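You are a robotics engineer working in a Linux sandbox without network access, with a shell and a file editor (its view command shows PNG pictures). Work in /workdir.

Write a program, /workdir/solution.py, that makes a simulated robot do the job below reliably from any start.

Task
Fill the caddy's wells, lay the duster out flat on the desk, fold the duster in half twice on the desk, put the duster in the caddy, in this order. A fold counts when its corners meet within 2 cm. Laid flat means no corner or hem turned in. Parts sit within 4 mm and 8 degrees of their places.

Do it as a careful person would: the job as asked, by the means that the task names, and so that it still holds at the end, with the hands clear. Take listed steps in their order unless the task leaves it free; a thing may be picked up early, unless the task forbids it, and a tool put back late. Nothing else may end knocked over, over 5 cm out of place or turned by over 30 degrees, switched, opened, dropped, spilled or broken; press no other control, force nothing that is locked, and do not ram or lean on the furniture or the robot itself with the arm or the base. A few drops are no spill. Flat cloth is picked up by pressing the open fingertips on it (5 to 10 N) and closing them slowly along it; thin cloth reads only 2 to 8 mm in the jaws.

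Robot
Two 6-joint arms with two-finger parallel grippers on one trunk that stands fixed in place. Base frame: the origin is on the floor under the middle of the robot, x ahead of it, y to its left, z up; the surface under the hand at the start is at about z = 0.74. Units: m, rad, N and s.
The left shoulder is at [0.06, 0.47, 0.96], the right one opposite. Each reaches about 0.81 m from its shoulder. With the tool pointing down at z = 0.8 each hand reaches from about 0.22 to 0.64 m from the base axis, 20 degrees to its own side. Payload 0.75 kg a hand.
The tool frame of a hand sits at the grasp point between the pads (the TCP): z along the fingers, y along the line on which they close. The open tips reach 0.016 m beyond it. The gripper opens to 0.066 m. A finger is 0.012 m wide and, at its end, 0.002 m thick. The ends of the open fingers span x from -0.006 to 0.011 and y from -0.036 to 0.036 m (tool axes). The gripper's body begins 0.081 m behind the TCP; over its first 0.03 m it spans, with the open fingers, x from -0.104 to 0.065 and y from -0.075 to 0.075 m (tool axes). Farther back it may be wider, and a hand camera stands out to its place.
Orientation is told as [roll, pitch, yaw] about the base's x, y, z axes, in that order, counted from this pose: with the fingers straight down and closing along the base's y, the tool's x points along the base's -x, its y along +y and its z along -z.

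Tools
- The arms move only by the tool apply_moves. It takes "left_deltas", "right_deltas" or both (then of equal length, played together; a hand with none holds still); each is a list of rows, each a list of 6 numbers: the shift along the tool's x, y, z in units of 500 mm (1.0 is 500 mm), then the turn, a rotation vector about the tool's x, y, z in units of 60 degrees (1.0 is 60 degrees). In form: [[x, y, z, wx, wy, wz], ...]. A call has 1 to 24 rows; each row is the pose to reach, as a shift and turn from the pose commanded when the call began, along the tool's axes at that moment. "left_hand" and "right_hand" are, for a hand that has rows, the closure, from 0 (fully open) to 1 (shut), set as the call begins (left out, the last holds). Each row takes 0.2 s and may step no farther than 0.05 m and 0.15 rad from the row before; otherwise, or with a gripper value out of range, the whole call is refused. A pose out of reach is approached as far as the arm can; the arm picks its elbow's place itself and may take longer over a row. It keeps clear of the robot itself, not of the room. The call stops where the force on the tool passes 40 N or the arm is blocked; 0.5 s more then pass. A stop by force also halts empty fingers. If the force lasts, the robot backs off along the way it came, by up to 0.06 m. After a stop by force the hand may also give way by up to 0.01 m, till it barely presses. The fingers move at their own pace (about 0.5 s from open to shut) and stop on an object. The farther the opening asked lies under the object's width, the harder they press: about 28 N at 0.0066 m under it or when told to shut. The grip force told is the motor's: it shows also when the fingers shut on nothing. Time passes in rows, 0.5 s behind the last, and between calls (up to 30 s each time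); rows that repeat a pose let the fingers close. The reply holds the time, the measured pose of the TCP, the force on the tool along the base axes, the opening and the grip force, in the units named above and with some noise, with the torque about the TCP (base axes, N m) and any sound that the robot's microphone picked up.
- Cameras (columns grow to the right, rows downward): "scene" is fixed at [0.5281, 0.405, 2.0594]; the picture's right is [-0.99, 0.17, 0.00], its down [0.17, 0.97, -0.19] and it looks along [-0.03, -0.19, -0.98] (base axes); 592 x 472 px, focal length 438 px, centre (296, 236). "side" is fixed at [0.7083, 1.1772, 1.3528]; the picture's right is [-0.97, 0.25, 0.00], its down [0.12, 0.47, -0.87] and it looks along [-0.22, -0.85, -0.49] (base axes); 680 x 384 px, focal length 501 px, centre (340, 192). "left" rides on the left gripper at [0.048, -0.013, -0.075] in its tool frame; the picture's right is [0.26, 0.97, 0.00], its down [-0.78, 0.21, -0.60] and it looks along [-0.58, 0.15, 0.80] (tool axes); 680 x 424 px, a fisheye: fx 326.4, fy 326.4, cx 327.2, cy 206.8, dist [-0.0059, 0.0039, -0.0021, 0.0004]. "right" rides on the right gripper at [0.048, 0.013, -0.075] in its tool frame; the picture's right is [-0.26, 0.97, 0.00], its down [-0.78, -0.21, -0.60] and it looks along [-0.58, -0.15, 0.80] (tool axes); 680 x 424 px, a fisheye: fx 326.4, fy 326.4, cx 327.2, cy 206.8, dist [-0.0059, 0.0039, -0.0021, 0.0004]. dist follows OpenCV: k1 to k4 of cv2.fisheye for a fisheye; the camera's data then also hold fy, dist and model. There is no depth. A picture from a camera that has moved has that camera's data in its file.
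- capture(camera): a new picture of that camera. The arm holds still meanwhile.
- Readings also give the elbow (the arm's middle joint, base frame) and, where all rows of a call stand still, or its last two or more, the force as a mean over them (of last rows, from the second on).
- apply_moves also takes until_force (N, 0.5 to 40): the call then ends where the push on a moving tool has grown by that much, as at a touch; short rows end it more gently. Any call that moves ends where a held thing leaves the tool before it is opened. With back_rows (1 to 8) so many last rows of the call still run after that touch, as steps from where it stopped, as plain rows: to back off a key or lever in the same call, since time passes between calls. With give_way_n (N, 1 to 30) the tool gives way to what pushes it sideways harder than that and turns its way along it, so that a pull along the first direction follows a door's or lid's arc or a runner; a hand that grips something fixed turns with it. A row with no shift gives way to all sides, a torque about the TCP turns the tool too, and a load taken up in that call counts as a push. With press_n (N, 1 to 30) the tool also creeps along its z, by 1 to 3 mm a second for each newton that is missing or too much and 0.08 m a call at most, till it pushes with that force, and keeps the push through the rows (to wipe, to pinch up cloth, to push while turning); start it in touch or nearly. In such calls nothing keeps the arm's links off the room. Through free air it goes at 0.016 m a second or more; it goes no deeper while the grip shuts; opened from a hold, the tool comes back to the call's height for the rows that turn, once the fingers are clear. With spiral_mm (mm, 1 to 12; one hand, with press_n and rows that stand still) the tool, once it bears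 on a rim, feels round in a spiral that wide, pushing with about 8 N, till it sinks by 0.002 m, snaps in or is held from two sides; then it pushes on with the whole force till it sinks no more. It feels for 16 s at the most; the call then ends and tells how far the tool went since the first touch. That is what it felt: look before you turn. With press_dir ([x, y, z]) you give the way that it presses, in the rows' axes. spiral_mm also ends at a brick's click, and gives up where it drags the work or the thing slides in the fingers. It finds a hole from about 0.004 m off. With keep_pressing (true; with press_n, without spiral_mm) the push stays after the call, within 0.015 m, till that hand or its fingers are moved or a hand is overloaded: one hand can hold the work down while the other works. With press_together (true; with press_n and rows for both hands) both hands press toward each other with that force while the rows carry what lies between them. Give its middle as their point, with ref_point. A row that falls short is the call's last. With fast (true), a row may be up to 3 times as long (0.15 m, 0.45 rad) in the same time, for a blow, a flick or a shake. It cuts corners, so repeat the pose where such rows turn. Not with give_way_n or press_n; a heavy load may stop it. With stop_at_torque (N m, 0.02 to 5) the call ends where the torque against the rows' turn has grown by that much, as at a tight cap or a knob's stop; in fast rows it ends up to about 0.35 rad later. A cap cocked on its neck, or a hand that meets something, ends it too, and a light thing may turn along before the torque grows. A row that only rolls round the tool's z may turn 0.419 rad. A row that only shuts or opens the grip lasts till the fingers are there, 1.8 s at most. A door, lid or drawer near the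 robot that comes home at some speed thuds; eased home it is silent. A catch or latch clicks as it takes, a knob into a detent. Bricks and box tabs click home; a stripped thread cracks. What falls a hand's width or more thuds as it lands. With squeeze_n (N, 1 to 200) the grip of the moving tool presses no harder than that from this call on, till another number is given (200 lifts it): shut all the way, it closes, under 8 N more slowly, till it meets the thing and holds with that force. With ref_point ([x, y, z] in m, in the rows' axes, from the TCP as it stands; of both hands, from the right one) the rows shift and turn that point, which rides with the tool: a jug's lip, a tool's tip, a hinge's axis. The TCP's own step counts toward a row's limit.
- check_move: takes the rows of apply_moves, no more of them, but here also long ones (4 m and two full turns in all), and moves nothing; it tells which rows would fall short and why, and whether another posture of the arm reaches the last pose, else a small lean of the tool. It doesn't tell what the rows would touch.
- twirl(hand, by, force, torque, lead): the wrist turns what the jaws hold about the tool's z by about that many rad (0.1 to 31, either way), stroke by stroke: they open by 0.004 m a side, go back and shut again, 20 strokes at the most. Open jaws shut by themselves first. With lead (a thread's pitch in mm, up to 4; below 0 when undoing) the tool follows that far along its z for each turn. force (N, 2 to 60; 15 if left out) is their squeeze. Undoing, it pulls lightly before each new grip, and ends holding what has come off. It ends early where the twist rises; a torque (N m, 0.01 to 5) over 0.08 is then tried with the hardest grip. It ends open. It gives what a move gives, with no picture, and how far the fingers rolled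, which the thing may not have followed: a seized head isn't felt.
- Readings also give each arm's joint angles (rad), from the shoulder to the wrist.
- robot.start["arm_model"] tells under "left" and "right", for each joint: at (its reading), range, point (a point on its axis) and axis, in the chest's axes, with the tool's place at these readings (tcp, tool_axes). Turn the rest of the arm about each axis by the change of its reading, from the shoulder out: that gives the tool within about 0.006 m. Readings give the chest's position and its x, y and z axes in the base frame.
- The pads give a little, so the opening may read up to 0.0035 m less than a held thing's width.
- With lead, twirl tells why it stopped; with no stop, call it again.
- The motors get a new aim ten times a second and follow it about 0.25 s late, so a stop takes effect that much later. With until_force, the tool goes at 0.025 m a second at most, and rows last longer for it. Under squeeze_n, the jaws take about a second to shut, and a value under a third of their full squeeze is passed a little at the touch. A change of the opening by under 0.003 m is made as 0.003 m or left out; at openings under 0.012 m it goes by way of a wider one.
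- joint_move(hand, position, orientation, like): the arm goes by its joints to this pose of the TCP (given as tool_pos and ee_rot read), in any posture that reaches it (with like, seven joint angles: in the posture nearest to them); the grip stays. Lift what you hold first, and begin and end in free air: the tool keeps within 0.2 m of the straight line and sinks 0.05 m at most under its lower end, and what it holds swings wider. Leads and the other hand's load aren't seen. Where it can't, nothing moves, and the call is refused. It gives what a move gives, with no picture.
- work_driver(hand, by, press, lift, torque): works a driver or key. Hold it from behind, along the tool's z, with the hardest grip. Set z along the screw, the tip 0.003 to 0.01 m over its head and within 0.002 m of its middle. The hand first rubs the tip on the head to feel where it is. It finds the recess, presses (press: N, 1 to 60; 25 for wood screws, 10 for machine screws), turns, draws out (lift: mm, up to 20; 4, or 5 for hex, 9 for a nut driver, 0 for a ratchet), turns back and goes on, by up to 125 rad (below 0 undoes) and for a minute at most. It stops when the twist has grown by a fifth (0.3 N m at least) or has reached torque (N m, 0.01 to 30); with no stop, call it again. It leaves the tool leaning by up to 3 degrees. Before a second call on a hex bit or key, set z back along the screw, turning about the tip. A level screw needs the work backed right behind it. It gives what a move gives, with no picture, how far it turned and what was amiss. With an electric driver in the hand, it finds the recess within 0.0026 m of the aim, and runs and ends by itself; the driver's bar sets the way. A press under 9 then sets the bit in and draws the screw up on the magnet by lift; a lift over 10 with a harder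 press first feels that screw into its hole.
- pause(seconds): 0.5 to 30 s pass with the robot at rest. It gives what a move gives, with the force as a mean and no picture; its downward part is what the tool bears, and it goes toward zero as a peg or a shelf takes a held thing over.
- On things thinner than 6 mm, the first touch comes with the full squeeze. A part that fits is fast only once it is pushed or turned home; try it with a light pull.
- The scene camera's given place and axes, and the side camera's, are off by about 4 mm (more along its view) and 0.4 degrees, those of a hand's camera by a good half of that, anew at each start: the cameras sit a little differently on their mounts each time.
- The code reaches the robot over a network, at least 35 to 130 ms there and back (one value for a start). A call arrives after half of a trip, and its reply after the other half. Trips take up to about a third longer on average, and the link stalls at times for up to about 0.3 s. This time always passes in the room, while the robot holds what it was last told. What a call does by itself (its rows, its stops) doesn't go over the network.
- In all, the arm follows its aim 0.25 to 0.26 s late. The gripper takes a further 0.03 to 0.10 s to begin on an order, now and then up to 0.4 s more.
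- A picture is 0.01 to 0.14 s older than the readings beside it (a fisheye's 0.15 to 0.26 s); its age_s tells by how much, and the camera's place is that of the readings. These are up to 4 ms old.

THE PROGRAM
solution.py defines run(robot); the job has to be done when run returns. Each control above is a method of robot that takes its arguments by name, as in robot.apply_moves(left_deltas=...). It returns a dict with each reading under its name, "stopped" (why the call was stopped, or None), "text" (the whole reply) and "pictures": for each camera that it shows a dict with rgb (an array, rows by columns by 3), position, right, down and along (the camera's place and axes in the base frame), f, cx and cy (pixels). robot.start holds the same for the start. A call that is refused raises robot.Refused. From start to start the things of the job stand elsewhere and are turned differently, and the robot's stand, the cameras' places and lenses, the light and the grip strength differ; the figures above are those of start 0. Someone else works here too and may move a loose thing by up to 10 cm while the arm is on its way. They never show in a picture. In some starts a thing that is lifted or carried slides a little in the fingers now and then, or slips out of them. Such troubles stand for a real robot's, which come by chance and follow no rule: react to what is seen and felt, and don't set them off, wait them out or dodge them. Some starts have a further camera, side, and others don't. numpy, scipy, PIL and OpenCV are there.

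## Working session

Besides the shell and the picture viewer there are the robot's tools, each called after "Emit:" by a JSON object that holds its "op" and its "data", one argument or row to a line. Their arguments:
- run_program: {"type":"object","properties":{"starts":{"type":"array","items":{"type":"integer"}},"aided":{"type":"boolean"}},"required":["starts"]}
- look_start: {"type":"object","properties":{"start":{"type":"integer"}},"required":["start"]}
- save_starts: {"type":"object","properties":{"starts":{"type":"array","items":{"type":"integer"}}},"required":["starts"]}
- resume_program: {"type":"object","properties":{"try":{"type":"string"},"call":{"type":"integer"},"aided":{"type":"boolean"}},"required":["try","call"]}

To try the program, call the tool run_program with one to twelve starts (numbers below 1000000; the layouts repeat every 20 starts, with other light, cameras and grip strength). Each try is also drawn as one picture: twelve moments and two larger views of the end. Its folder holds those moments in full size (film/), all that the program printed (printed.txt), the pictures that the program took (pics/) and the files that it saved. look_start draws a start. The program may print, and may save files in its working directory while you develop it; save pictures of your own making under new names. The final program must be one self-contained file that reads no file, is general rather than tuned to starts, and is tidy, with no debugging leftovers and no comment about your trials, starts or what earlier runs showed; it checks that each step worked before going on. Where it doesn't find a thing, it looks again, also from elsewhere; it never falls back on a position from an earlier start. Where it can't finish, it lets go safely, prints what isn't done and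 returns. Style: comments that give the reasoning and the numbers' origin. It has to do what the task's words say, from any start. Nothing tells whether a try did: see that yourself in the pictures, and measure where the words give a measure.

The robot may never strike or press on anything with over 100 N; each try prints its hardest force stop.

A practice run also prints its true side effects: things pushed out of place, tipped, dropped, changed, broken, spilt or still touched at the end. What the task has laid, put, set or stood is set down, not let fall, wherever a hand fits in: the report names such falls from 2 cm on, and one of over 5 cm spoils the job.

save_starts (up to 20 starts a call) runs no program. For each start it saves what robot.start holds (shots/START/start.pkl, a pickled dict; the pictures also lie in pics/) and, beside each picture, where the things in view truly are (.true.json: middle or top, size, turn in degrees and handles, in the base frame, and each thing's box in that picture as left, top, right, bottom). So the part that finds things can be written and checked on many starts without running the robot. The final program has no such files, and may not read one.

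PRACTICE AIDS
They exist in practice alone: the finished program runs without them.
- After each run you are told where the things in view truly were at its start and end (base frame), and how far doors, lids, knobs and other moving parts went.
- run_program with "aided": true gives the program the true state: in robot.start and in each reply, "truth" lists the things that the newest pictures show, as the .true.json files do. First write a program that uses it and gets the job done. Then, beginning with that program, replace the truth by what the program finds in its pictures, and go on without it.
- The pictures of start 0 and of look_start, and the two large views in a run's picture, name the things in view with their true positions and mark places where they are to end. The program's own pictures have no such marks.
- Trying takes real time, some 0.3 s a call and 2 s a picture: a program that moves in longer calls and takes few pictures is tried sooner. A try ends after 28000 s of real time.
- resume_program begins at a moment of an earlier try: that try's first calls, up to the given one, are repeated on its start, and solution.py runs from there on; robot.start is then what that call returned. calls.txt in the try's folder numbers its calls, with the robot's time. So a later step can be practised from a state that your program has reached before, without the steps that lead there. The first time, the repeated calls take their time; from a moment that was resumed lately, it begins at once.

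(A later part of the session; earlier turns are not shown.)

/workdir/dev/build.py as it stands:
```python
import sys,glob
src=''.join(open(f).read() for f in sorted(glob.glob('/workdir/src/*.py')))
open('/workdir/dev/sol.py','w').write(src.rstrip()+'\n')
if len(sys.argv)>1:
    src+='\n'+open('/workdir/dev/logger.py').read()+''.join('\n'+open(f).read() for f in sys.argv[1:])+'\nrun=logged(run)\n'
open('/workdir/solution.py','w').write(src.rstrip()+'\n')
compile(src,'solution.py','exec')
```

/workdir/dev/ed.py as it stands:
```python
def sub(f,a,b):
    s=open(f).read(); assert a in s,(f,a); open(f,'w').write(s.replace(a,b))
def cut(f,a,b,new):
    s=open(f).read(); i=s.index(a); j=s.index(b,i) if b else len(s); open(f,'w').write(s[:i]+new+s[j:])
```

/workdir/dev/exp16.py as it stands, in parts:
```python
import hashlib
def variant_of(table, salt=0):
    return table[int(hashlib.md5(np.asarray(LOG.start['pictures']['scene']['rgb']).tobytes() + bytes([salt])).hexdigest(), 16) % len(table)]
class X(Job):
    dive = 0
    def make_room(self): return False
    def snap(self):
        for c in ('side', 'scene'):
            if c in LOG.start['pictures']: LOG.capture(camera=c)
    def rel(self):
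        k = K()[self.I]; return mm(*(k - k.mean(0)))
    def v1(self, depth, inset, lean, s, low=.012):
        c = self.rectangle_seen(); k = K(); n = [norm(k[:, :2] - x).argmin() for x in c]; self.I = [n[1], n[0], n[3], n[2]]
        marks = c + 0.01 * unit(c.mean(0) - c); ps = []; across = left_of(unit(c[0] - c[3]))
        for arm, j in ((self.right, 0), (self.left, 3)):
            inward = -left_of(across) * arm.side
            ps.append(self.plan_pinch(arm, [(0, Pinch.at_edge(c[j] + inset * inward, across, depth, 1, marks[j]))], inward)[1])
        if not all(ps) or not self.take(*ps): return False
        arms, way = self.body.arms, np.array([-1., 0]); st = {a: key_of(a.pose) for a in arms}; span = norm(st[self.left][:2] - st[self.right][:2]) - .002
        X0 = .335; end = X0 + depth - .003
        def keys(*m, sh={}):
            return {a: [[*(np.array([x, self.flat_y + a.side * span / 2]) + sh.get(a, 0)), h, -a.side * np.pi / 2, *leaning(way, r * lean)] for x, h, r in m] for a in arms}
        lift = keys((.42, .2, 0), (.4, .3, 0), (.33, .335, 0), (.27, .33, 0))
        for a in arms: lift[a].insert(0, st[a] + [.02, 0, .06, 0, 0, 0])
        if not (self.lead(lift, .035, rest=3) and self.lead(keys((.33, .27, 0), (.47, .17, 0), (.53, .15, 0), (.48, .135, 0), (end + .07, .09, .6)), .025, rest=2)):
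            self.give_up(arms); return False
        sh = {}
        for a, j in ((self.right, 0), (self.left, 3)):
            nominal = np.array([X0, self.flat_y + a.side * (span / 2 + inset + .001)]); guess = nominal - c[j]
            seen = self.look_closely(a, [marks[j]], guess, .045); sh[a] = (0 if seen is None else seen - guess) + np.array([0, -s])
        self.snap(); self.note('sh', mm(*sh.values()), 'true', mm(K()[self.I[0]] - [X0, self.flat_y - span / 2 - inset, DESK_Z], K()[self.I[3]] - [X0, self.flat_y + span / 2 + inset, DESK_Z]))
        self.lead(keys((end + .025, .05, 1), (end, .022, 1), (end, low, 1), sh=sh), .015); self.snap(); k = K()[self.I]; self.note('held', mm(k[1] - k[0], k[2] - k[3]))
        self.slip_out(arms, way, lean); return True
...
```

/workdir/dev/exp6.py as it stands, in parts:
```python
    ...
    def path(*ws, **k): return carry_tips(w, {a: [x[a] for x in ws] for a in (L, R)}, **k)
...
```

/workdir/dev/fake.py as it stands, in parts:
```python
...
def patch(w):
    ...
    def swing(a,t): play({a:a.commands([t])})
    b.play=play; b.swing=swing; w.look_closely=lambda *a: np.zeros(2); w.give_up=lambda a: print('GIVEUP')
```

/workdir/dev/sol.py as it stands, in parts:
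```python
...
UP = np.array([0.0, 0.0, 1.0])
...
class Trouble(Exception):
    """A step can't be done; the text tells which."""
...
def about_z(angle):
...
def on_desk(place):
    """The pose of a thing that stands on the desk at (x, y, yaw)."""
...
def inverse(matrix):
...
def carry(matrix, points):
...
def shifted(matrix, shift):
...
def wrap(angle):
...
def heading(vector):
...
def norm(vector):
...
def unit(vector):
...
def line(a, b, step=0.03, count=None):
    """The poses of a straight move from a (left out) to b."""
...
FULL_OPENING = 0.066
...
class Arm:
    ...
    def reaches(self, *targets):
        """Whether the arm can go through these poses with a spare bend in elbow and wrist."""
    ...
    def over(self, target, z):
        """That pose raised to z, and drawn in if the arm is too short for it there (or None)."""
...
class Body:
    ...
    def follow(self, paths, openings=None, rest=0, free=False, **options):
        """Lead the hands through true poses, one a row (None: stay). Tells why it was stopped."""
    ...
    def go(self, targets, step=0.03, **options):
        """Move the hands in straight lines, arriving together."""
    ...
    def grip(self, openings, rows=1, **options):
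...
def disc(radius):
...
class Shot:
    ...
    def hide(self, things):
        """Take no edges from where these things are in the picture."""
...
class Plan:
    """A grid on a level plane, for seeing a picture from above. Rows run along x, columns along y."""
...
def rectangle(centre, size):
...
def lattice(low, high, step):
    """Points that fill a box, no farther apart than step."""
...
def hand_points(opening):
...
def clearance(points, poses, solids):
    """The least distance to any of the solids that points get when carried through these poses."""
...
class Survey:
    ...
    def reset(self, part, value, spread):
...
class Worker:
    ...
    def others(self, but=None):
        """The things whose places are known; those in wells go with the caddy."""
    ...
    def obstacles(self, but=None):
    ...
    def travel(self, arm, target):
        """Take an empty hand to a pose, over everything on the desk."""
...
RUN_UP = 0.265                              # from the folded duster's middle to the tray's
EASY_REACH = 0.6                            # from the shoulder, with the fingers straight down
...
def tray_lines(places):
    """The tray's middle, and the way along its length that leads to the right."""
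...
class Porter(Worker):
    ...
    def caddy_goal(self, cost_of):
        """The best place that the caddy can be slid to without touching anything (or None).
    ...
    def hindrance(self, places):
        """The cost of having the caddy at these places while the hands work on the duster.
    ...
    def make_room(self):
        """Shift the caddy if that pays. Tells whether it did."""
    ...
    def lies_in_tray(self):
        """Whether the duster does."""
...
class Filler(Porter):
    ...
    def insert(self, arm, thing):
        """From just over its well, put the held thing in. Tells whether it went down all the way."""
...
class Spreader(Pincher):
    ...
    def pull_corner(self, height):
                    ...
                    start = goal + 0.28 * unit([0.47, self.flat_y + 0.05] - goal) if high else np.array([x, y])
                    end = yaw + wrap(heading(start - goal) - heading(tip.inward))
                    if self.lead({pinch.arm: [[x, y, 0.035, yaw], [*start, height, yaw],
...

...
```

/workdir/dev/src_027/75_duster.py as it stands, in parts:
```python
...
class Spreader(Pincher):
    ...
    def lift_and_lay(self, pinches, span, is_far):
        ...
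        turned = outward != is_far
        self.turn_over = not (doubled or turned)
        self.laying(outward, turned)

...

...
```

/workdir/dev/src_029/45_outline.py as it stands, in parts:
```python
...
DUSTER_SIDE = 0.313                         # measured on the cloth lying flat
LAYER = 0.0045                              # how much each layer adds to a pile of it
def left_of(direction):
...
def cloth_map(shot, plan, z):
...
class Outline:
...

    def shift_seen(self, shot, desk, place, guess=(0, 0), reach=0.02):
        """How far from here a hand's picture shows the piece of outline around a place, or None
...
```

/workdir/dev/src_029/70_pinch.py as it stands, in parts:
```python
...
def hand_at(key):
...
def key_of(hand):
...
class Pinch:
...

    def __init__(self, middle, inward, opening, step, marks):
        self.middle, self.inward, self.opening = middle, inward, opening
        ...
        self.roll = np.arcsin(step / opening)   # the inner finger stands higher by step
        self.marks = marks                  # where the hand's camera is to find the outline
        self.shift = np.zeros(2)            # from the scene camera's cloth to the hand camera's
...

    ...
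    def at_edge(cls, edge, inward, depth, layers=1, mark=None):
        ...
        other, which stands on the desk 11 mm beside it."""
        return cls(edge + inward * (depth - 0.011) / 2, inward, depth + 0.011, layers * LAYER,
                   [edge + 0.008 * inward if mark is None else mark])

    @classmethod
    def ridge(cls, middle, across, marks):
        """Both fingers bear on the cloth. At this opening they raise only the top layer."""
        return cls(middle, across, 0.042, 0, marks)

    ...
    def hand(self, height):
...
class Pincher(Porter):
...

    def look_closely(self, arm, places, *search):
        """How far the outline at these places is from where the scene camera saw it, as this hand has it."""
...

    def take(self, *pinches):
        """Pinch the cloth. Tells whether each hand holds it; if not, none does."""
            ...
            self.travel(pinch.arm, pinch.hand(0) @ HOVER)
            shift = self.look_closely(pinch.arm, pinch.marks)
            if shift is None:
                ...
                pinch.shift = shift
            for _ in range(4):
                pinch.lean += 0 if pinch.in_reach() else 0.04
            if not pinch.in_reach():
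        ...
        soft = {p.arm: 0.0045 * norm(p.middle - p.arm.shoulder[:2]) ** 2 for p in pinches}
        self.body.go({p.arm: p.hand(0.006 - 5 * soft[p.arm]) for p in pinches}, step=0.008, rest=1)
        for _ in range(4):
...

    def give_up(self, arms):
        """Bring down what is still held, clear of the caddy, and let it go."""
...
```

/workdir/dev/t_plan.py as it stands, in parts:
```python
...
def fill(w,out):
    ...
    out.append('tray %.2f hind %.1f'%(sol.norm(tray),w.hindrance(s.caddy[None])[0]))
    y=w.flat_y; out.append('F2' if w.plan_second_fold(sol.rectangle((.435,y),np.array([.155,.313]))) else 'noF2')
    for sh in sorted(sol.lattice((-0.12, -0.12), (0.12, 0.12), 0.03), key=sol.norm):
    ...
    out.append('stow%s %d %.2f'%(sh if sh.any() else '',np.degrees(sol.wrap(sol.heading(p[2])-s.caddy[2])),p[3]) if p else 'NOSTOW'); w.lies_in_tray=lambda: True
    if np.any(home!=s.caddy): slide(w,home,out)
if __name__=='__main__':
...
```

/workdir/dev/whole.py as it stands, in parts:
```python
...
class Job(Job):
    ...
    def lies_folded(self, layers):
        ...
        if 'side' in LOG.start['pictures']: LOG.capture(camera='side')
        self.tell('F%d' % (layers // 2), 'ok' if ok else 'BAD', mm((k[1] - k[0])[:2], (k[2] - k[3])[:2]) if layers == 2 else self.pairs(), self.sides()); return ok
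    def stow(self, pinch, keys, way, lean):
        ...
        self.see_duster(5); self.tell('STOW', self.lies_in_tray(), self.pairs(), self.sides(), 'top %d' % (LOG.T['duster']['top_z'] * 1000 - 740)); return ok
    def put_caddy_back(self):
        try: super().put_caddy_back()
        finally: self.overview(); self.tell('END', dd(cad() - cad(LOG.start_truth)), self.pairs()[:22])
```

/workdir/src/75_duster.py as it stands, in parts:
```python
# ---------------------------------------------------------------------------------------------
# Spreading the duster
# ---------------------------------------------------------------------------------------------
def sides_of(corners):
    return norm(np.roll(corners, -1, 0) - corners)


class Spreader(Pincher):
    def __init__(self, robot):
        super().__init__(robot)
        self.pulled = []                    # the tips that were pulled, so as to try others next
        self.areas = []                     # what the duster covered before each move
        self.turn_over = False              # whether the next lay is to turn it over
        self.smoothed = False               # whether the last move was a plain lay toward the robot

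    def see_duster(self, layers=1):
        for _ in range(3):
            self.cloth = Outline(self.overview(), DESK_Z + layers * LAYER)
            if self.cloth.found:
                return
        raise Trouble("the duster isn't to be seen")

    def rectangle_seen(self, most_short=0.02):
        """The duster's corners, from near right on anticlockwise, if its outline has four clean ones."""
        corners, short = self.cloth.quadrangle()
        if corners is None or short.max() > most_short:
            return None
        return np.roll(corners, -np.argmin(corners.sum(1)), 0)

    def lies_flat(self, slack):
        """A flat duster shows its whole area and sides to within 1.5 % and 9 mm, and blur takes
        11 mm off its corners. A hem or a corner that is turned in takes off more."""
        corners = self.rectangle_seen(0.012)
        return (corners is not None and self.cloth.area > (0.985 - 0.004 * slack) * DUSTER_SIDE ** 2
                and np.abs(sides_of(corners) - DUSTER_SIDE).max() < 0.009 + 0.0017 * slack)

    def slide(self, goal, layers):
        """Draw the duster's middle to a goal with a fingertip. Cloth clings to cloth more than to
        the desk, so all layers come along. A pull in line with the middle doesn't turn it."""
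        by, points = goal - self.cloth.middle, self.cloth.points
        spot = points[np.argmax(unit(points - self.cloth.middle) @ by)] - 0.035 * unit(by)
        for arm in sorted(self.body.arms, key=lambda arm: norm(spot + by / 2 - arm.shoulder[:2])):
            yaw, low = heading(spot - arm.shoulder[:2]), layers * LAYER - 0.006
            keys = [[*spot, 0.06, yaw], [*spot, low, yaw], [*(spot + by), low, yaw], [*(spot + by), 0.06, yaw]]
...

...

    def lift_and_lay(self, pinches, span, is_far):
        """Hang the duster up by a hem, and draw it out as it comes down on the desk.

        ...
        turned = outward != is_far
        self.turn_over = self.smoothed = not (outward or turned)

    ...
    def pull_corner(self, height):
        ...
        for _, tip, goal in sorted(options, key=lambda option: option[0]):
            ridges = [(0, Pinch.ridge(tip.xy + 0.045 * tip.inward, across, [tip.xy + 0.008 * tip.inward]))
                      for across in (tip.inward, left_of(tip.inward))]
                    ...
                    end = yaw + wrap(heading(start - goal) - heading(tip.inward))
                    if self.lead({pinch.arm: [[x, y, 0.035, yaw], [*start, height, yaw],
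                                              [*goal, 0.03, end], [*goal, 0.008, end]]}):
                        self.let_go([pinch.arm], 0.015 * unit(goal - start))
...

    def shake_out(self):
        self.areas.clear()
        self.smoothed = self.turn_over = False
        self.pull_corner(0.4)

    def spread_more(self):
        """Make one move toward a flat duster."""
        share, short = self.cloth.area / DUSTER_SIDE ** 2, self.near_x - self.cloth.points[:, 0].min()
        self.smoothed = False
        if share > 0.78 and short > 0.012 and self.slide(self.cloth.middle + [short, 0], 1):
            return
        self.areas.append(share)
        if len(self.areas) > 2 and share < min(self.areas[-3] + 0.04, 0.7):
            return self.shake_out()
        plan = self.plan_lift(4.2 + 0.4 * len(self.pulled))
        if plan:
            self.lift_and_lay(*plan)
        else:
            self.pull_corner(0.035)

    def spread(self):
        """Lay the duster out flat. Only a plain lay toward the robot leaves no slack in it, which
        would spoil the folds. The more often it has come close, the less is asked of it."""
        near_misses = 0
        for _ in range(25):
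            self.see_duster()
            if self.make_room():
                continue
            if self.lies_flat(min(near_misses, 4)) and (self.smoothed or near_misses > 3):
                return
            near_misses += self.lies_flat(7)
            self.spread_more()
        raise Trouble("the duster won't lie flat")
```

View /tmp/m.png

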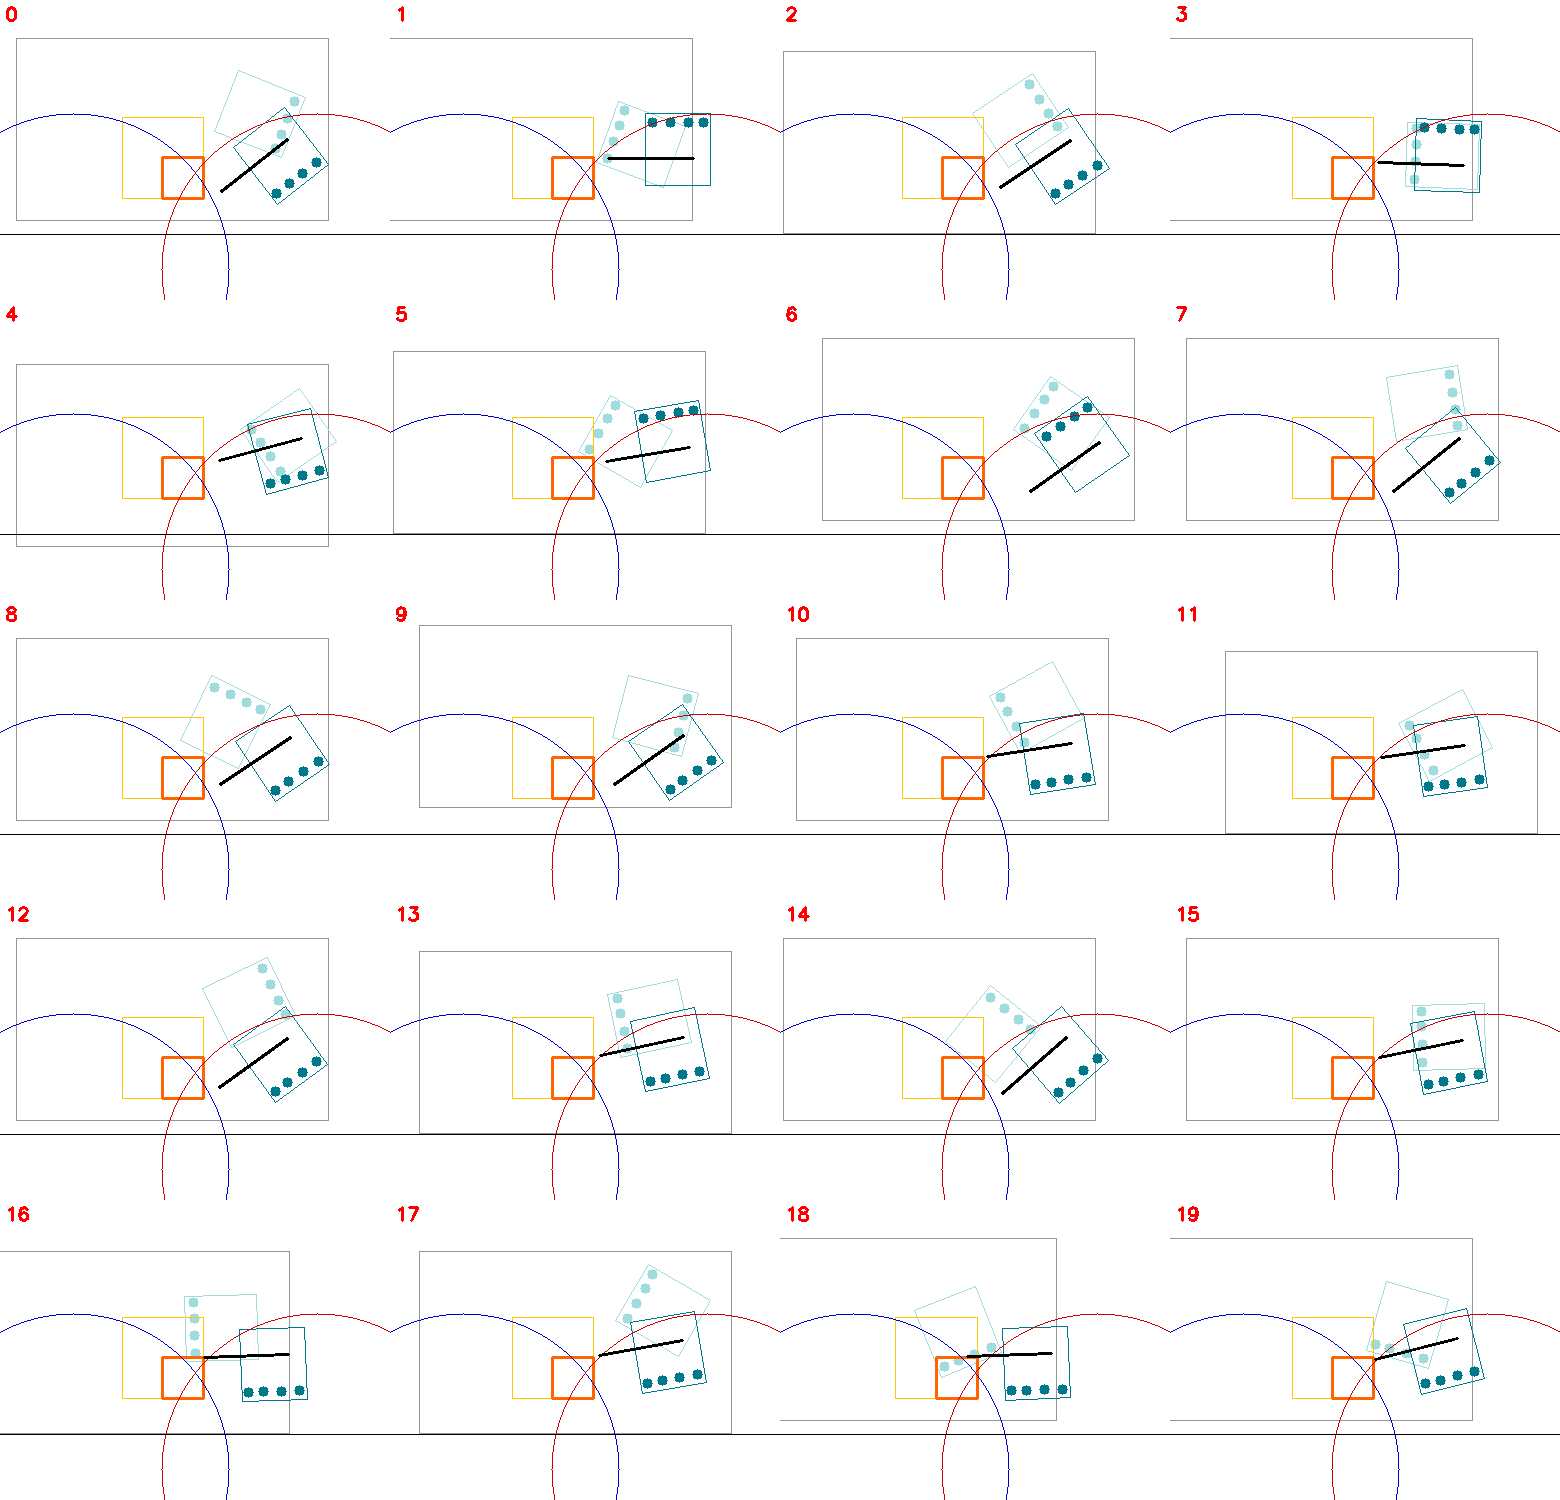

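```bash
cd /workdir && cat > /tmp/e.py <<'EOF'
import sys; sys.path.insert(0,'/workdir/dev')
from ed import *
cut('src/45_outline.py','    def shift_seen(self',None,'''    def drawn(self, plan):
        return cloth_map(self.shot, plan, self.z)


def shift_seen(shot, desk, drawn, z, place, guess, reach):
    """How far off a hand's picture shows the piece of a drawn outline around a place, or None if
    it shows nothing like it within reach of the guess."""
    cells, spare = 35, int(reach / 0.001)
    here, there = (Plan(middle - half * 0.001, middle + (half + 0.5) * 0.001, 0.001)
                   for middle, half in ((place, cells), (place + guess, cells + spare)))
    pattern = np.float32(drawn(here) * disc(cells))
    seen = cloth_map(shot, there, z) * (desk_margin(desk, there.xy) > 0)    # wood is yellow too
    told = cv2.matchTemplate(np.abs(seen), np.abs(pattern), cv2.TM_CCORR)
    match = cv2.matchTemplate(seen, pattern, cv2.TM_CCORR) / np.maximum(told, 0.25 * pattern.size)
    shifts = there.xy[cells:-cells, cells:-cells] - place
    # Along a straight hem all shifts fit alike; the one nearest to the guess is taken.
    best = np.unravel_index((match - 0.024 * (norm(shifts - guess) / reach) ** 2).argmax(), match.shape)
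    return shifts[best] if match[best] > 0.72 else None


''')
cut('src/70_pinch.py','    def look_closely(self','    def take(self','''    def look_closely(self, arm, place, guess=(0, 0), reach=0.02, drawn=None):
        """How far the outline at a place is from where the scene camera saw it, as this hand has it."""
        shot = self.survey.shoot(arm)
        shot.hide(self.others())
        return shift_seen(shot, self.survey.desk, drawn or self.cloth.drawn, self.cloth.z, place, guess, reach)

''')
sub('src/70_pinch.py','self.look_closely(pinch.arm, pinch.marks)','self.look_closely(pinch.arm, pinch.mark)')
sub('src/70_pinch.py','opening, step, marks):','opening, step, mark):')
sub('src/70_pinch.py','self.marks = marks  ','self.mark = mark    ')
sub('src/70_pinch.py','[edge + 0.008 * inward if mark is None else mark])','edge + 0.008 * inward if mark is None else mark)')
sub('src/70_pinch.py','def ridge(cls, middle, across, marks)','def ridge(cls, middle, across, mark)')
sub('src/70_pinch.py','0.042, 0, marks)','0.042, 0, mark)')
sub('src/70_pinch.py','depth + 0.011, layers * LAYER,','depth + 0.011, 0.001 + layers * 0.0028,')
cut('src/70_pinch.py','        self.body.go({p.arm: p.hand(0.006 - 5','        for _ in range(4):\n            if any(abs','''        for step in (0.008, 0.004):         # friction alone may stop a hand on its way down
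            if not self.body.go({p.arm: p.hand(0.006 - 5 * soft[p.arm]) for p in pinches}, step=step, rest=1):
                break
''')
sub('src/75_duster.py','[tip.xy + 0.008 * tip.inward]))','tip.xy + 0.008 * tip.inward))')
sub('src/75_duster.py','layers * LAYER - 0.006','layers * 0.002 - 0.0035')
sub('src/75_duster.py',"""        self.smoothed = False               # whether the last move was a plain lay toward the robot
""",'')
sub('src/75_duster.py','self.turn_over = self.smoothed = not','self.turn_over = not')
cut('src/75_duster.py','    def shake_out(self)',None,'''    def shake_out(self):
        self.areas.clear()
        self.turn_over = False
        self.pull_corner(0.4)

    def spread_more(self):
        """Make one move toward a flat duster."""
        share, short = self.cloth.area / DUSTER_SIDE ** 2, self.near_x - self.cloth.points[:, 0].min()
        if share > 0.78 and short > 0.02 and not self.slid:
            self.slid = self.slide(self.cloth.middle + [short, 0], 1)
            if self.slid:
                return
        self.slid = False
        self.areas.append(share)
        if len(self.areas) > 2 and share < min(self.areas[-3] + 0.04, 0.7):
            return self.shake_out()
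        plan = self.plan_lift(4.2 + 0.4 * len(self.pulled))
        if plan:
            self.lift_and_lay(*plan)
        else:
            self.pull_corner(0.035)

    def spread(self, plan):
        """Lay the duster out flat, so that the next step can be planned; gives that plan. The
        more often it has come close, the less is asked of it."""
        near_misses = 0
        self.pulled, self.areas = [], []
        for _ in range(25):
            self.see_duster()
            if self.make_room():
                continue
            steps = self.lies_flat(min(near_misses, 4)) and plan(self.rectangle_seen())
            if steps:
                return steps
            near_misses += self.lies_flat(7)
            self.spread_more()
        raise Trouble("the duster won't lie flat")


''')
sub('src/75_duster.py',"        self.turn_over = False              # whether","        self.slid = False                   # whether the last move only slid it\n        self.turn_over = False              # whether")
sub('src/75_duster.py',"""                    if self.lead({pinch.arm: [[x, y, 0.035, yaw], [*start, height, yaw],
                                              [*goal, 0.03, end], [*goal, 0.008, end]]}):""","""                    if self.lead({pinch.arm: [[x, y, min(height, 0.34), yaw], [*start, height, yaw],
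                                              [*goal, 0.03, end], [*goal, 0.008, end]]}):""")
open('src/78_fold.py','w').write('''# ---------------------------------------------------------------------------------------------
# Folding and stowing the duster. Its corners are counted from the near right one, anticlockwise.
# ---------------------------------------------------------------------------------------------
BITE = 0.019                                # so short a piece of hem stands up in the jaws, and isn't doubled
SPINE_BITE = 0.04
DRAW_HEIGHT = 0.075


def leaning(way, angle):
    """The swing that leans a hand's body toward a way, so that its fingers trail."""
    return left_of(way) * angle


def marks_at(corners):
    return corners + 0.01 * unit(corners.mean(0) - corners)


class Folder(Spreader):
    spine = None                            # the way that the second fold's crease faces

    def slip_out(self, arms, way, angle):
        """Open a little, and draw the leaning fingers off the cloth along their length."""
        self.body.grip({arm: min(arm.width + 0.02, FULL_OPENING) for arm in arms})
        keys = {arm: [key_of(arm.pose) + [*(way * (back * np.sin(angle) + 0.01)), up, 0, 0, 0]
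                      for back, up in ((0.04, 0.03), (0.06, 0.08))] for arm in arms}
        self.body.follow(self.cloth_ways(keys, {arm: arm.pose for arm in arms}, 0.02)
                         or {arm: line(arm.pose, arm.over(arm.pose, 0.85)) for arm in arms})

    def plan_first_fold(self, corners):
        """Pinches at both ends of the near hem, or None."""
        along = unit(corners[3] - corners[0])
        pinches = [self.plan_pinch(arm, [(0, Pinch.at_edge(
            corners[k] - 0.018 * arm.side * along, -left_of(along), BITE, 1, marks_at(corners)[k]))], -arm.side * along)[1]
                   for arm, k in ((self.right, 0), (self.left, 3))]
        return pinches if all(pinches) else None

    def find_corner(self, arm, guess, reach):
        """Where a hand's camera sees the near corner on its own side, or None."""
        def drawn(plan):
            return np.clip(((plan.xy - guess) * [1, -arm.side]).min(-1) / 0.001, -1, 1)

        shift = self.look_closely(arm, guess + [0.007, -0.007 * arm.side], reach=reach, drawn=drawn)
        return None if shift is None else guess + shift

    def fold_once(self, *pinches):
        """The far hem is beyond the hands' reach. So the duster is hung up by the near one, half of
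        it is laid on the desk going outward, and the hands come back to meet the corners that lie
        there. Tells whether they did.

        The second fold's outer layer has a longer way round, and ends 20 mm behind the inner one.
        Laying the top half 9 mm to the right shares that gap out between both ends.
        """
        if not self.take(*pinches):
            return False
        arms, way, lean = self.body.arms, np.array([-1.0, 0.0]), 0.6
        corners = {arm: np.array([self.near_x + 0.005, self.flat_y + arm.side * DUSTER_SIDE / 2]) for arm in arms}

        def keys(*marks):
            return {arm: [[*(corners[arm] + [out, -0.019 * arm.side - 0.009 * part]), height, -arm.side * np.pi / 2,
                           *leaning(way, part * lean)] for out, height, part in marks] for arm in arms}

        lift = keys((0.11, 0.2, 0), (0.09, 0.3, 0), (0.02, 0.335, 0), (-0.04, 0.33, 0))
        for arm in arms:
            lift[arm].insert(0, key_of(arm.pose) + [0.02, 0, 0.06, 0, 0, 0])
        held = self.lead(lift, 0.035, rest=3)
        self.hung = [arm.width for arm in arms]
        held = held and self.lead(keys(
            (0.02, 0.27, 0), (0.16, 0.17, 0), (0.22, 0.15, 0), (0.17, 0.135, 0), (0.11, 0.1, 0.5)), rest=2)
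        for reach, marks in ((0.045, [(0.07, 0.08, 0.7)]), (0.015, [(BITE + 0.018, 0.05, 1), (BITE - 0.007, 0.022, 1),
                                                                    (BITE - 0.007, 0.012, 1)])):
            for arm in arms if held else ():
                seen = self.find_corner(arm, corners[arm], reach)
                corners[arm] = corners[arm] if seen is None else seen
            held = held and self.lead(keys(*marks), 0.015, rest=2)
        self.slip_out(arms, way, lean) if held else self.give_up(arms)
        return held

    def plan_second_fold(self, corners):
        """The left hand, which alone reaches both ends, takes the left one by its middle.
        Gives the Pinch, the keys of its way and the corner that is to be met, or None."""
        arm, way, edge = self.left, unit(corners[1] - corners[2]), (corners[2] + corners[3]) / 2
        marks = marks_at(corners)
        end = edge + way * (((corners[0] + corners[1]) / 2 - edge) @ way - BITE + 0.0025)
        _, pinch = self.plan_pinch(arm, [(0, Pinch.at_edge(edge, way, BITE, 2, marks[2]))], left_of(way))
        if pinch is None:
            return None
        # The arc stays inside the circle about the crease, so the lower half isn't pulled along.
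        keys = np.array(
            [[*(pinch.middle + gone * way), height, pinch.yaw, 0, 0]
             for gone, height in ((0.008, 0.039), (0.05, 0.099), (0.125, 0.124))]
            + [[*(end - to_go * way), height, pinch.yaw, *leaning(way, lean)] for to_go, height, lean in (
                (0.07, 0.099, 0.42), (0.025, 0.059, 0.7), (0, 0.031, 0.7), (0, 0.019, 0.7), (-0.036, 0.049, 0.7))])
        ways = self.cloth_ways({arm: keys}, {arm: pinch.hand(0)}, 0.02)
        if ways and clearance(hand_points(0.03), ways[arm], self.obstacles()) > 0.006:
            return pinch, keys[:-1], marks[1]
        return None

    def fold_again(self, pinch, keys, mark):
        """Tells whether the left half was laid over the right one."""
        arm, way = pinch.arm, pinch.inward
        if not self.take(pinch):
            return False
        if self.lead({arm: keys[:4] + [*pinch.shift, 0, 0, 0, 0]}, rest=2):
            seen = self.look_closely(arm, mark, pinch.shift - 0.002 * way, 0.03)
            shift = pinch.shift + (0 if seen is None else way * ((seen - pinch.shift) @ way))
            if self.lead({arm: keys[4:] + [*shift, 0, 0, 0, 0]}, 0.015):
                self.slip_out([arm], way, 0.7)
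                self.spine = -way
                return True
        self.give_up([arm])
        return False

    def by_spine(self, corners):
        """The folded duster's corners, counted from the first one at its spine."""
        outward = -left_of(unit(np.roll(corners, -1, 0) - corners).T).T
        first = np.argmax(outward @ self.spine)
        self.spine = outward[first]
        return np.roll(corners, -first, 0)

    def swivel(self, corners, goal, way):
        """Turn the folded duster under two fingertips till its spine faces a way, and take its
        middle as far toward a goal as that hand reaches. Tells whether it did."""
        middle, by, best = corners.mean(0), wrap(heading(way) - heading(self.spine)), (np.inf, None)
        for arm, part, spin, quarter in itertools.product(
                self.body.arms, (1, 0.7, 0.4, 0), (by, by - np.sign(by) * 2 * np.pi), range(4)):
            ends = np.array([middle, middle + part * (goal - middle)])
            yaws = heading(self.spine) + quarter * np.pi / 2 + np.array([0, spin])
            cost = abs(spin) + 20 * norm(ends[1] - goal)
            if cost < best[0] and norm(ends - arm.shoulder[:2]).max() < EASY_REACH:
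                hands = [hand_at(np.r_[place, 0.0045, yaw, 0, 0])
                         for *place, yaw in np.linspace(*np.c_[ends, yaws], int(abs(spin) / 0.12) + 8)]
                hands = [shifted(hands[0], UP * up) for up in np.linspace(0.06, 0, 7)] + hands + [shifted(hands[-1], UP * 0.06)]
                if arm.reaches(*hands) and clearance(hand_points(0.05), hands, self.obstacles()) > 0.008:
                    best = cost, (arm, hands)
        if best[1] is None:
            return False
        arm, hands = best[1]
        self.body.grip({arm: 0.05})
        self.travel(arm, hands[0])
        self.body.follow({arm: hands[1:]})
        self.spine = way
        return True

    def plan_stow(self, corners):
        """Hung up, the layers would spread apart. So the right hand takes all four at the spine, and
        draws them over the tray's end wall like a sledge. Gives the Pinch and the keys, or None."""
        (tray,), (way,) = tray_lines(self.survey.caddy[None])
        edge = (corners[0] + corners[1]) / 2
        _, pinch = self.plan_pinch(self.right, [(0, Pinch.at_edge(edge, -self.spine, SPINE_BITE, 4, marks_at(corners)[k]))
                                                for k in (0,)], unit(corners[0] - corners[1]))
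        if pinch is None:
            return None
        start = key_of(pinch.hand(0))
        end = (pinch.inner - corners.mean(0)) @ self.spine
        yaw = start[3] + wrap(heading(way) - heading(self.spine))
        keys = [start + [0, 0, 0.03, 0, 0, 0]] + [
            [*(tray + along * way), height, yaw, *leaning(way, pinch.roll)] for along, height in (
                (-0.17, DRAW_HEIGHT), (-0.06, DRAW_HEIGHT), (end - 0.015, min(DRAW_HEIGHT, 0.075)), (end, 0.045), (end, 0.014))]
        ways = self.cloth_ways({self.right: keys}, {self.right: pinch.hand(0)}, 0.02)
        if ways and clearance(hand_points(0.035), ways[self.right], self.obstacles()) > 0.006:
            return pinch, keys
        return None

    def stow(self, pinch, keys):
        """Tells whether the duster was let down in the tray."""
        if not self.take(pinch):
            return False
        keys[0][:2] += pinch.shift
        if self.lead({pinch.arm: keys}, 0.015):
            self.let_go([pinch.arm])
            return True
        self.give_up([pinch.arm])
        return False

    def see_folded(self, layers):
        """The duster's corners, if its outline is a half or a quarter of the flat one's. Corners
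        that miss each other make it longer by half as much or more."""
        self.see_duster(layers)
        corners, half = self.rectangle_seen(0.03), DUSTER_SIDE / 2
        if corners is not None and np.all(
                np.abs(sides_of(corners) - [half, half * 4 / layers] * 2) < (0.014 if layers == 2 else 0.018)):
            return corners
        return None

    def second_fold(self):
        """If the duster lies badly for it, it is first slid to the nearest place that has 1.5 cm
        to spare. Tells whether the fold was made."""
        for _ in range(5):
            corners = self.see_folded(2)
            if corners is None:
                return False
            steps = self.plan_second_fold(corners)
            if steps is None:
                shifts = (shift + 0.015 * unit(shift) for shift in sorted(lattice((-0.12, -0.12), (0.12, 0.12), 0.03), key=norm)[1:]
                          if self.plan_second_fold(corners + shift))
                shift = next((shift for shift in shifts if self.plan_second_fold(corners + shift)), None)
                if shift is None or not self.slide(self.cloth.middle + shift, 2):
                    return False
            elif self.fold_again(*steps):
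                return True
        return False

    def bring_to_tray(self):
        """Line the folded duster up before the tray, spine first, and draw it in. Tells whether it did."""
        for _ in range(7):
            corners = self.see_folded(4)
            if corners is None:
                return False
            if self.make_room():
                continue
            corners = self.by_spine(corners)
            (tray,), (way,) = tray_lines(self.survey.caddy[None])
            goal = tray - RUN_UP * way
            askew, off = self.spine @ way < np.cos(0.25), norm(corners.mean(0) - goal)
            if askew and self.swivel(corners, goal, way):
                continue
            steps = not askew and off < 0.035 and self.plan_stow(corners)
            if steps:
                if self.stow(*steps):
                    return True
            elif not self.slide(goal if not askew else np.array([0.4, 0.1]), 4):
                return False
        return False

    def fold_and_stow(self):
        """Tells whether the duster has got into the tray, neatly folded."""
        return (self.fold_once(*self.spread(self.plan_first_fold)) and self.second_fold() and self.bring_to_tray()
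                and self.see_folded(4) is not None and self.lies_in_tray())

    def do_duster(self):
        for _ in range(6):
            if self.fold_and_stow():
                return
            self.see_duster(2)
            if self.cloth.area < 0.7 * DUSTER_SIDE ** 2:
                self.shake_out()
        raise Trouble("the duster couldn't be folded and stowed neatly")


''')
cut('dev/whole.py','    def look_closely(self','    def give_up','''    def look_closely(self, *a, **k):
        r = super().look_closely(*a, **k)
        if r is None: self.note('blind@%d' % len(LOG.log))
        return r
''')
cut('dev/whole.py','    def lift_and_lay(self','    def spread_more','''    def lift_and_lay(self, *a): self.note('far' if a[2] else 'near'); super().lift_and_lay(*a); self.note('I' if self.turn_over else 'O')
''')
cut('dev/whole.py','    def spread(self)','    def put_caddy_back','''    def spread(self, plan):
        try: r = super().spread(plan); self.note('|%.2f a%.3f' % (LOG.T['duster']['lies_open'], self.cloth.area / DUSTER_SIDE ** 2)); return r
        finally: self.tell('FLAT')
    def sides(self):
        c = self.rectangle_seen(.03); return None if c is None else mm(sides_of(c))
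    def snap(self):
        if 'side' in LOG.start['pictures']: LOG.capture(camera='side')
    def find_corner(self, arm, guess, reach):
        r = super().find_corner(arm, guess, reach)
        if r is not None and reach < .02: self.note('c' + mm(r - K()[self.I[0 if arm is self.right else 3], :2]))
        return r
    def fold_once(self, *a):
        k = K(); n = [norm(k[:, :2] - x).argmin() for x in self.rectangle_seen()]; self.I = [n[1], n[0], n[3], n[2]]   # L1 L2 L3 L4
        self.hung = [0, 0]; r = super().fold_once(*a); self.note('hung %.1f/%.1f' % (self.hung[1] * 1e3, self.hung[0] * 1e3)); return r
    def pairs(self):
        k = K()[self.I, :2]; s = self.spine if self.spine is not None else np.array([0, 1.]); r = (k - k.mean(0)) @ np.array([-left_of(s), s]).T
        return 'max %d ' % round(1000 * norm(k[:, None] - k).max()) + mm(*r)
    def see_folded(self, layers):
        r = super().see_folded(layers); k = K()[self.I]; self.snap()
        if layers == 4 and r is not None: self.by_spine(r)
        self.tell('F%d' % (layers // 2), 'ok' if r is not None else 'BAD', mm((k[1] - k[0])[:2], (k[2] - k[3])[:2]) if layers == 2 else self.pairs(), self.sides()); return r
    def swivel(self, *a): self.note('swivel'); return super().swivel(*a)
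    def stow(self, *a):
        ok = super().stow(*a); self.see_duster(4)
        self.note('STOW', ok, self.lies_in_tray(), mm(carry(inverse(on_desk(cad())), LOG.T['duster']['centre'])[:2] - TRAY_MIDDLE), 'top %d' % (LOG.T['duster']['top_z'] * 1000 - 740)); return ok
''')
sub('dev/whole.py','self.pairs()[:22]','self.pairs()')
open('dev/exp17.py','w').write('''import hashlib
def variant_of(table, salt=0):
    return table[int(hashlib.md5(np.asarray(LOG.start['pictures']['scene']['rgb']).tobytes() + bytes([salt])).hexdigest(), 16) % len(table)]
class X(Job):
    def stow(self, pinch, keys):
        lead = self.lead
        def slow(k, *a, **o):
            ks = k[pinch.arm]
            for part in (ks[:2], ks[2:3], ks[3:4], ks[4:]):
                if not lead({pinch.arm: part}, *a, **o): return False
                LOG.capture(camera='side' if 'side' in LOG.start['pictures'] else 'scene')
            return True
        self.lead = slow
        try: return super().stow(pinch, keys)
        finally: del self.lead
def run(robot):
    global BITE, SPINE_BITE, DRAW_HEIGHT
    w = X(robot); w.calibrate(); t0 = time.time()
    for t in w.things: q = LOG.start_truth[t.name]; t.pose = on_desk([*q['centre'][:2], np.radians(q['yaw'])])
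    try:
        for n in range(5):
            if time.time() - t0 > 3000: break
            BITE, SPINE_BITE, DRAW_HEIGHT = variant_of([.016, .019, .022], n), variant_of([.03, .045], 10 + n), variant_of([.055, .055, .08, .08, .17], 20 + n)
            w.note('VAR', BITE, SPINE_BITE, DRAW_HEIGHT)
            try: w.fold_and_stow()
            except Trouble as e: w.note(e)
            if w.notes: w.tell('--')
            w.see_duster(2)
            if w.cloth.area < 0.7 * DUSTER_SIDE ** 2: w.shake_out()
    finally:
        if w.notes: w.tell('END')
''')
EOF
python3 /tmp/e.py; python3 dev/build.py; cat dev/t_dry4.py
```

```text
from t_plan import *; from fake import patch
from sol import *
for i in (0,4,12,18):
    w,T=world(i); out=[]; fill(w,out); patch(w); w.survey.reset('caddy',[.5,-.36,0],[1,1,1]); y=w.flat_y
    w.rectangle_seen=lambda *a: rectangle((.47,y),np.array([.313,.313])); print(w.fold_once(), key_of(w.left.pose).round(3))
    print(w.fold_again(*w.plan_second_fold(rectangle((.435,y),np.array([.155,.313])))), key_of(w.left.pose).round(3))
    print(w.stow(*w.plan_stow(rectangle((.435,y-.078),np.array([.157,.157])))))
    w.shake_out(); w.spread_more()
```

```bash
cd /workdir && cat > /tmp/e.py <<'EOF'
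import sys; sys.path.insert(0,'/workdir/dev')
from ed import *
sub('src/75_duster.py',"""                    end = yaw + wrap(""","""                    start -= max(norm(start - pinch.arm.shoulder[:2]) - 0.7, 0) * np.array([0, -pinch.arm.side])
                    end = yaw + wrap(""")
sub('dev/fake.py','w.look_closely=lambda *a:','w.look_closely=lambda *a,**k:')
cut('dev/t_plan.py',"    y=w.flat_y; out","    if np.any(home","    w.parked=s.caddy.copy(); w.lies_in_tray=lambda: True\n")
open('dev/t_dry4.py','w').write('''from t_plan import *; from fake import patch; import pickle
from sol import *
S=pickle.load(open('parked.pkl','rb'))
for i in range(20):
    w,T=world(i); patch(w); w.survey.reset('caddy',S[i][1],[1,1,1]); y=w.flat_y; x=w.near_x+.005
    for t in w.things: t.in_well=True
    out=[i]; p=w.plan_first_fold(rectangle((x+.156,y),np.array([.313,.313]))); out.append(p and w.fold_once(*p))
    p=w.plan_second_fold(rectangle((x+.078,y-.005),np.array([.155,.32]))); out.append(p and w.fold_again(*p)); w.spine=np.array([0,1.])
    c=rectangle((x+.078,y-.082),np.array([.157,.157])); (tray,),(way,)=tray_lines(w.survey.caddy[None]); goal=tray-RUN_UP*way
    out.append(w.swivel(w.by_spine(c),goal,way)); out.append('short %.3f'%min(norm(key_of(a.pose)[:2]-goal) for a in w.body.arms))
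    c=goal+rectangle((0,0),np.array([.157,.157]))@about_z(heading(way))[:2,:2].T; w.spine=way
    p=w.plan_stow(w.by_spine(c)); out.append(p and (round(p[0].lean,2),w.stow(*p),key_of(w.right.pose)[4:].round(2)))
    w2,_=world(i); g=w2.caddy_goal(w2.hindrance); out.append(None if g is None else 'direct %.1f'%w2.hindrance(g[None])[0])
    print(*out)
''')
EOF
python3 /tmp/e.py; python3 dev/build.py; cd dev; python3 t_dry4.py
```

```text
0 True True True short 0.086 None direct 2.0
1 True True True short 0.166 None direct 0.1
2 True True True short 0.083 None direct 0.2
3 True True True short 0.077 None direct 0.0
4 True True True short 0.164 None direct 0.0
5 True True True short 0.150 (np.float64(0.0), True, array([ 0., -0.])) direct 0.0
6 True True True short 0.208 (np.float64(0.0), True, array([ 0., -0.])) direct 0.0
7 True True True short 0.093 None direct 1.5
8 True True True short 0.083 None direct 0.0
9 True True True short 0.125 None direct 5.0
10 True True True short 0.085 (np.float64(0.0), True, array([ 0., -0.])) direct 0.1
11 True True True short 0.148 (np.float64(0.0), True, array([ 0., -0.])) direct 0.6
12 True True True short 0.082 None direct 1.8
13 True True True short 0.151 (np.float64(0.0), True, array([-0., -0.])) direct 0.0
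14 True True True short 0.091 None direct 11.4
15 True True True short 0.086 (np.float64(0.0), True, array([ 0., -0.])) direct 0.0
16 True True True short 0.077 (np.float64(0.0), True, array([ 0., -0.])) direct 9.6
17 True True True short 0.146 (np.float64(0.0), True, array([ 0., -0.])) direct 7.8
18 True True True short 0.034 None direct 5.0
19 True True True short 0.075 (np.float64(0.0), True, array([ 0., -0.])) direct 0.1
```

```bash
cd /workdir && cat > /tmp/e.py <<'EOF'
import sys; sys.path.insert(0,'/workdir/dev')
from ed import *
cut('src/78_fold.py','        edge = (corners[0] + corners[1]) / 2\n        _, pinch = self.plan_pinch(self.right','    def stow(self','''        arm, edge, best = self.right, (corners[0] + corners[1]) / 2, (np.inf, None)
        for mark in marks_at(corners)[:2]:
            cost, pinch = self.plan_pinch(arm, [(0, Pinch.at_edge(edge, -self.spine, SPINE_BITE, 4, mark))], mark - edge)
            if pinch is None:
                continue
            start, end = key_of(pinch.hand(0)), (pinch.inner - corners.mean(0)) @ self.spine
            yaw = start[3] + wrap(heading(way) - heading(self.spine))
            keys = [start + [0, 0, 0.03, 0, 0, 0]] + [
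                [*(tray + along * way), height, yaw, *leaning(way, pinch.roll)] for along, height in (
                    (-0.17, DRAW_HEIGHT), (-0.06, DRAW_HEIGHT), (end - 0.015, min(DRAW_HEIGHT, 0.075)), (end, 0.045), (end, 0.014))]
            ways = self.cloth_ways({arm: keys}, {arm: pinch.hand(0)}, 0.02)
            if ways and abs(wrap(heading(-ways[arm][-1][:3, 0]) - yaw)) < 0.15:
                room = clearance(hand_points(0.035), ways[arm], self.obstacles())
                cost += max(0.02 - room, 0) * 40
                if room > 0.006 and cost < best[0]:
                    best = cost, (pinch, keys)
        return best[1]

''')
EOF
python3 /tmp/e.py; python3 dev/build.py; cd dev; python3 t_dry4.py | cut -c1-110
```

```text
0 True True True short 0.086 (np.float64(0.0), True, array([-0., -0.])) direct 2.0
1 True True True short 0.166 (np.float64(0.0), True, array([ 0., -0.])) direct 0.1
2 True True True short 0.083 (np.float64(0.0), True, array([ 0., -0.])) direct 0.2
3 True True True short 0.077 (np.float64(0.0), True, array([ 0., -0.])) direct 0.0
4 True True True short 0.164 (np.float64(0.0), True, array([-0.,  0.])) direct 0.0
5 True True True short 0.150 (np.float64(0.0), True, array([ 0., -0.])) direct 0.0
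6 True True True short 0.208 (np.float64(0.0), True, array([-0.,  0.])) direct 0.0
7 True True True short 0.093 (np.float64(0.0), True, array([ 0., -0.])) direct 1.5
8 True True True short 0.083 (np.float64(0.0), True, array([ 0., -0.])) direct 0.0
9 True True True short 0.125 (np.float64(0.0), True, array([ 0., -0.])) direct 5.0
10 True True True short 0.085 (np.float64(0.0), True, array([ 0., -0.])) direct 0.1
11 True True True short 0.148 (np.float64(0.0), True, array([0., 0.])) direct 0.6
12 True True True short 0.082 (np.float64(0.0), True, array([ 0., -0.])) direct 1.8
13 True True True short 0.151 (np.float64(0.0), True, array([0., 0.])) direct 0.0
14 True True True short 0.091 (np.float64(0.0), True, array([ 0., -0.])) direct 11.4
15 True True True short 0.086 (np.float64(0.0), True, array([-0.,  0.])) direct 0.0
16 True True True short 0.077 (np.float64(0.0), True, array([ 0., -0.])) direct 9.6
17 True True True short 0.146 (np.float64(0.0), True, array([ 0., -0.])) direct 7.8
18 True True True short 0.034 (np.float64(0.05), True, array([ 0., -0.])) direct 5.0
19 True True True short 0.075 (np.float64(0.0), True, array([-0., -0.])) direct 0.1
```

```bash
cd /workdir && python3 - <<'EOF'
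import sys; sys.path.insert(0,'/workdir/dev')
from ed import *
cut('dev/exp17.py','    w = X(robot); w.calibrate()','    try:\n        for n in','''    t0 = time.time(); w = X(robot); w.calibrate(); w.fill_wells()
''')
sub('dev/exp17.py','> 3000: break','> 3000: break\n            if n:\n                w.see_duster(2)\n                if w.cloth.area < 0.7 * DUSTER_SIDE ** 2: w.shake_out()')
sub('dev/exp17.py',"""            w.see_duster(2)
            if w.cloth.area < 0.7 * DUSTER_SIDE ** 2: w.shake_out()
    finally""","""        w.put_caddy_back()
    finally""")
EOF
python3 dev/build.py dev/whole.py dev/exp17.py; tail -22 solution.py
```

```text
        self.lead = slow
        try: return super().stow(pinch, keys)
        finally: del self.lead
def run(robot):
    global BITE, SPINE_BITE, DRAW_HEIGHT
    t0 = time.time(); w = X(robot); w.calibrate(); w.fill_wells()
    try:
        for n in range(5):
            if time.time() - t0 > 3000: break
            if n:
                w.see_duster(2)
                if w.cloth.area < 0.7 * DUSTER_SIDE ** 2: w.shake_out()
            BITE, SPINE_BITE, DRAW_HEIGHT = variant_of([.016, .019, .022], n), variant_of([.03, .045], 10 + n), variant_of([.055, .055, .08, .08, .17], 20 + n)
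            w.note('VAR', BITE, SPINE_BITE, DRAW_HEIGHT)
            try: w.fold_and_stow()
            except Trouble as e: w.note(e)
            if w.notes: w.tell('--')
        w.put_caddy_back()
    finally:
        if w.notes: w.tell('END')

run=logged(run)
```

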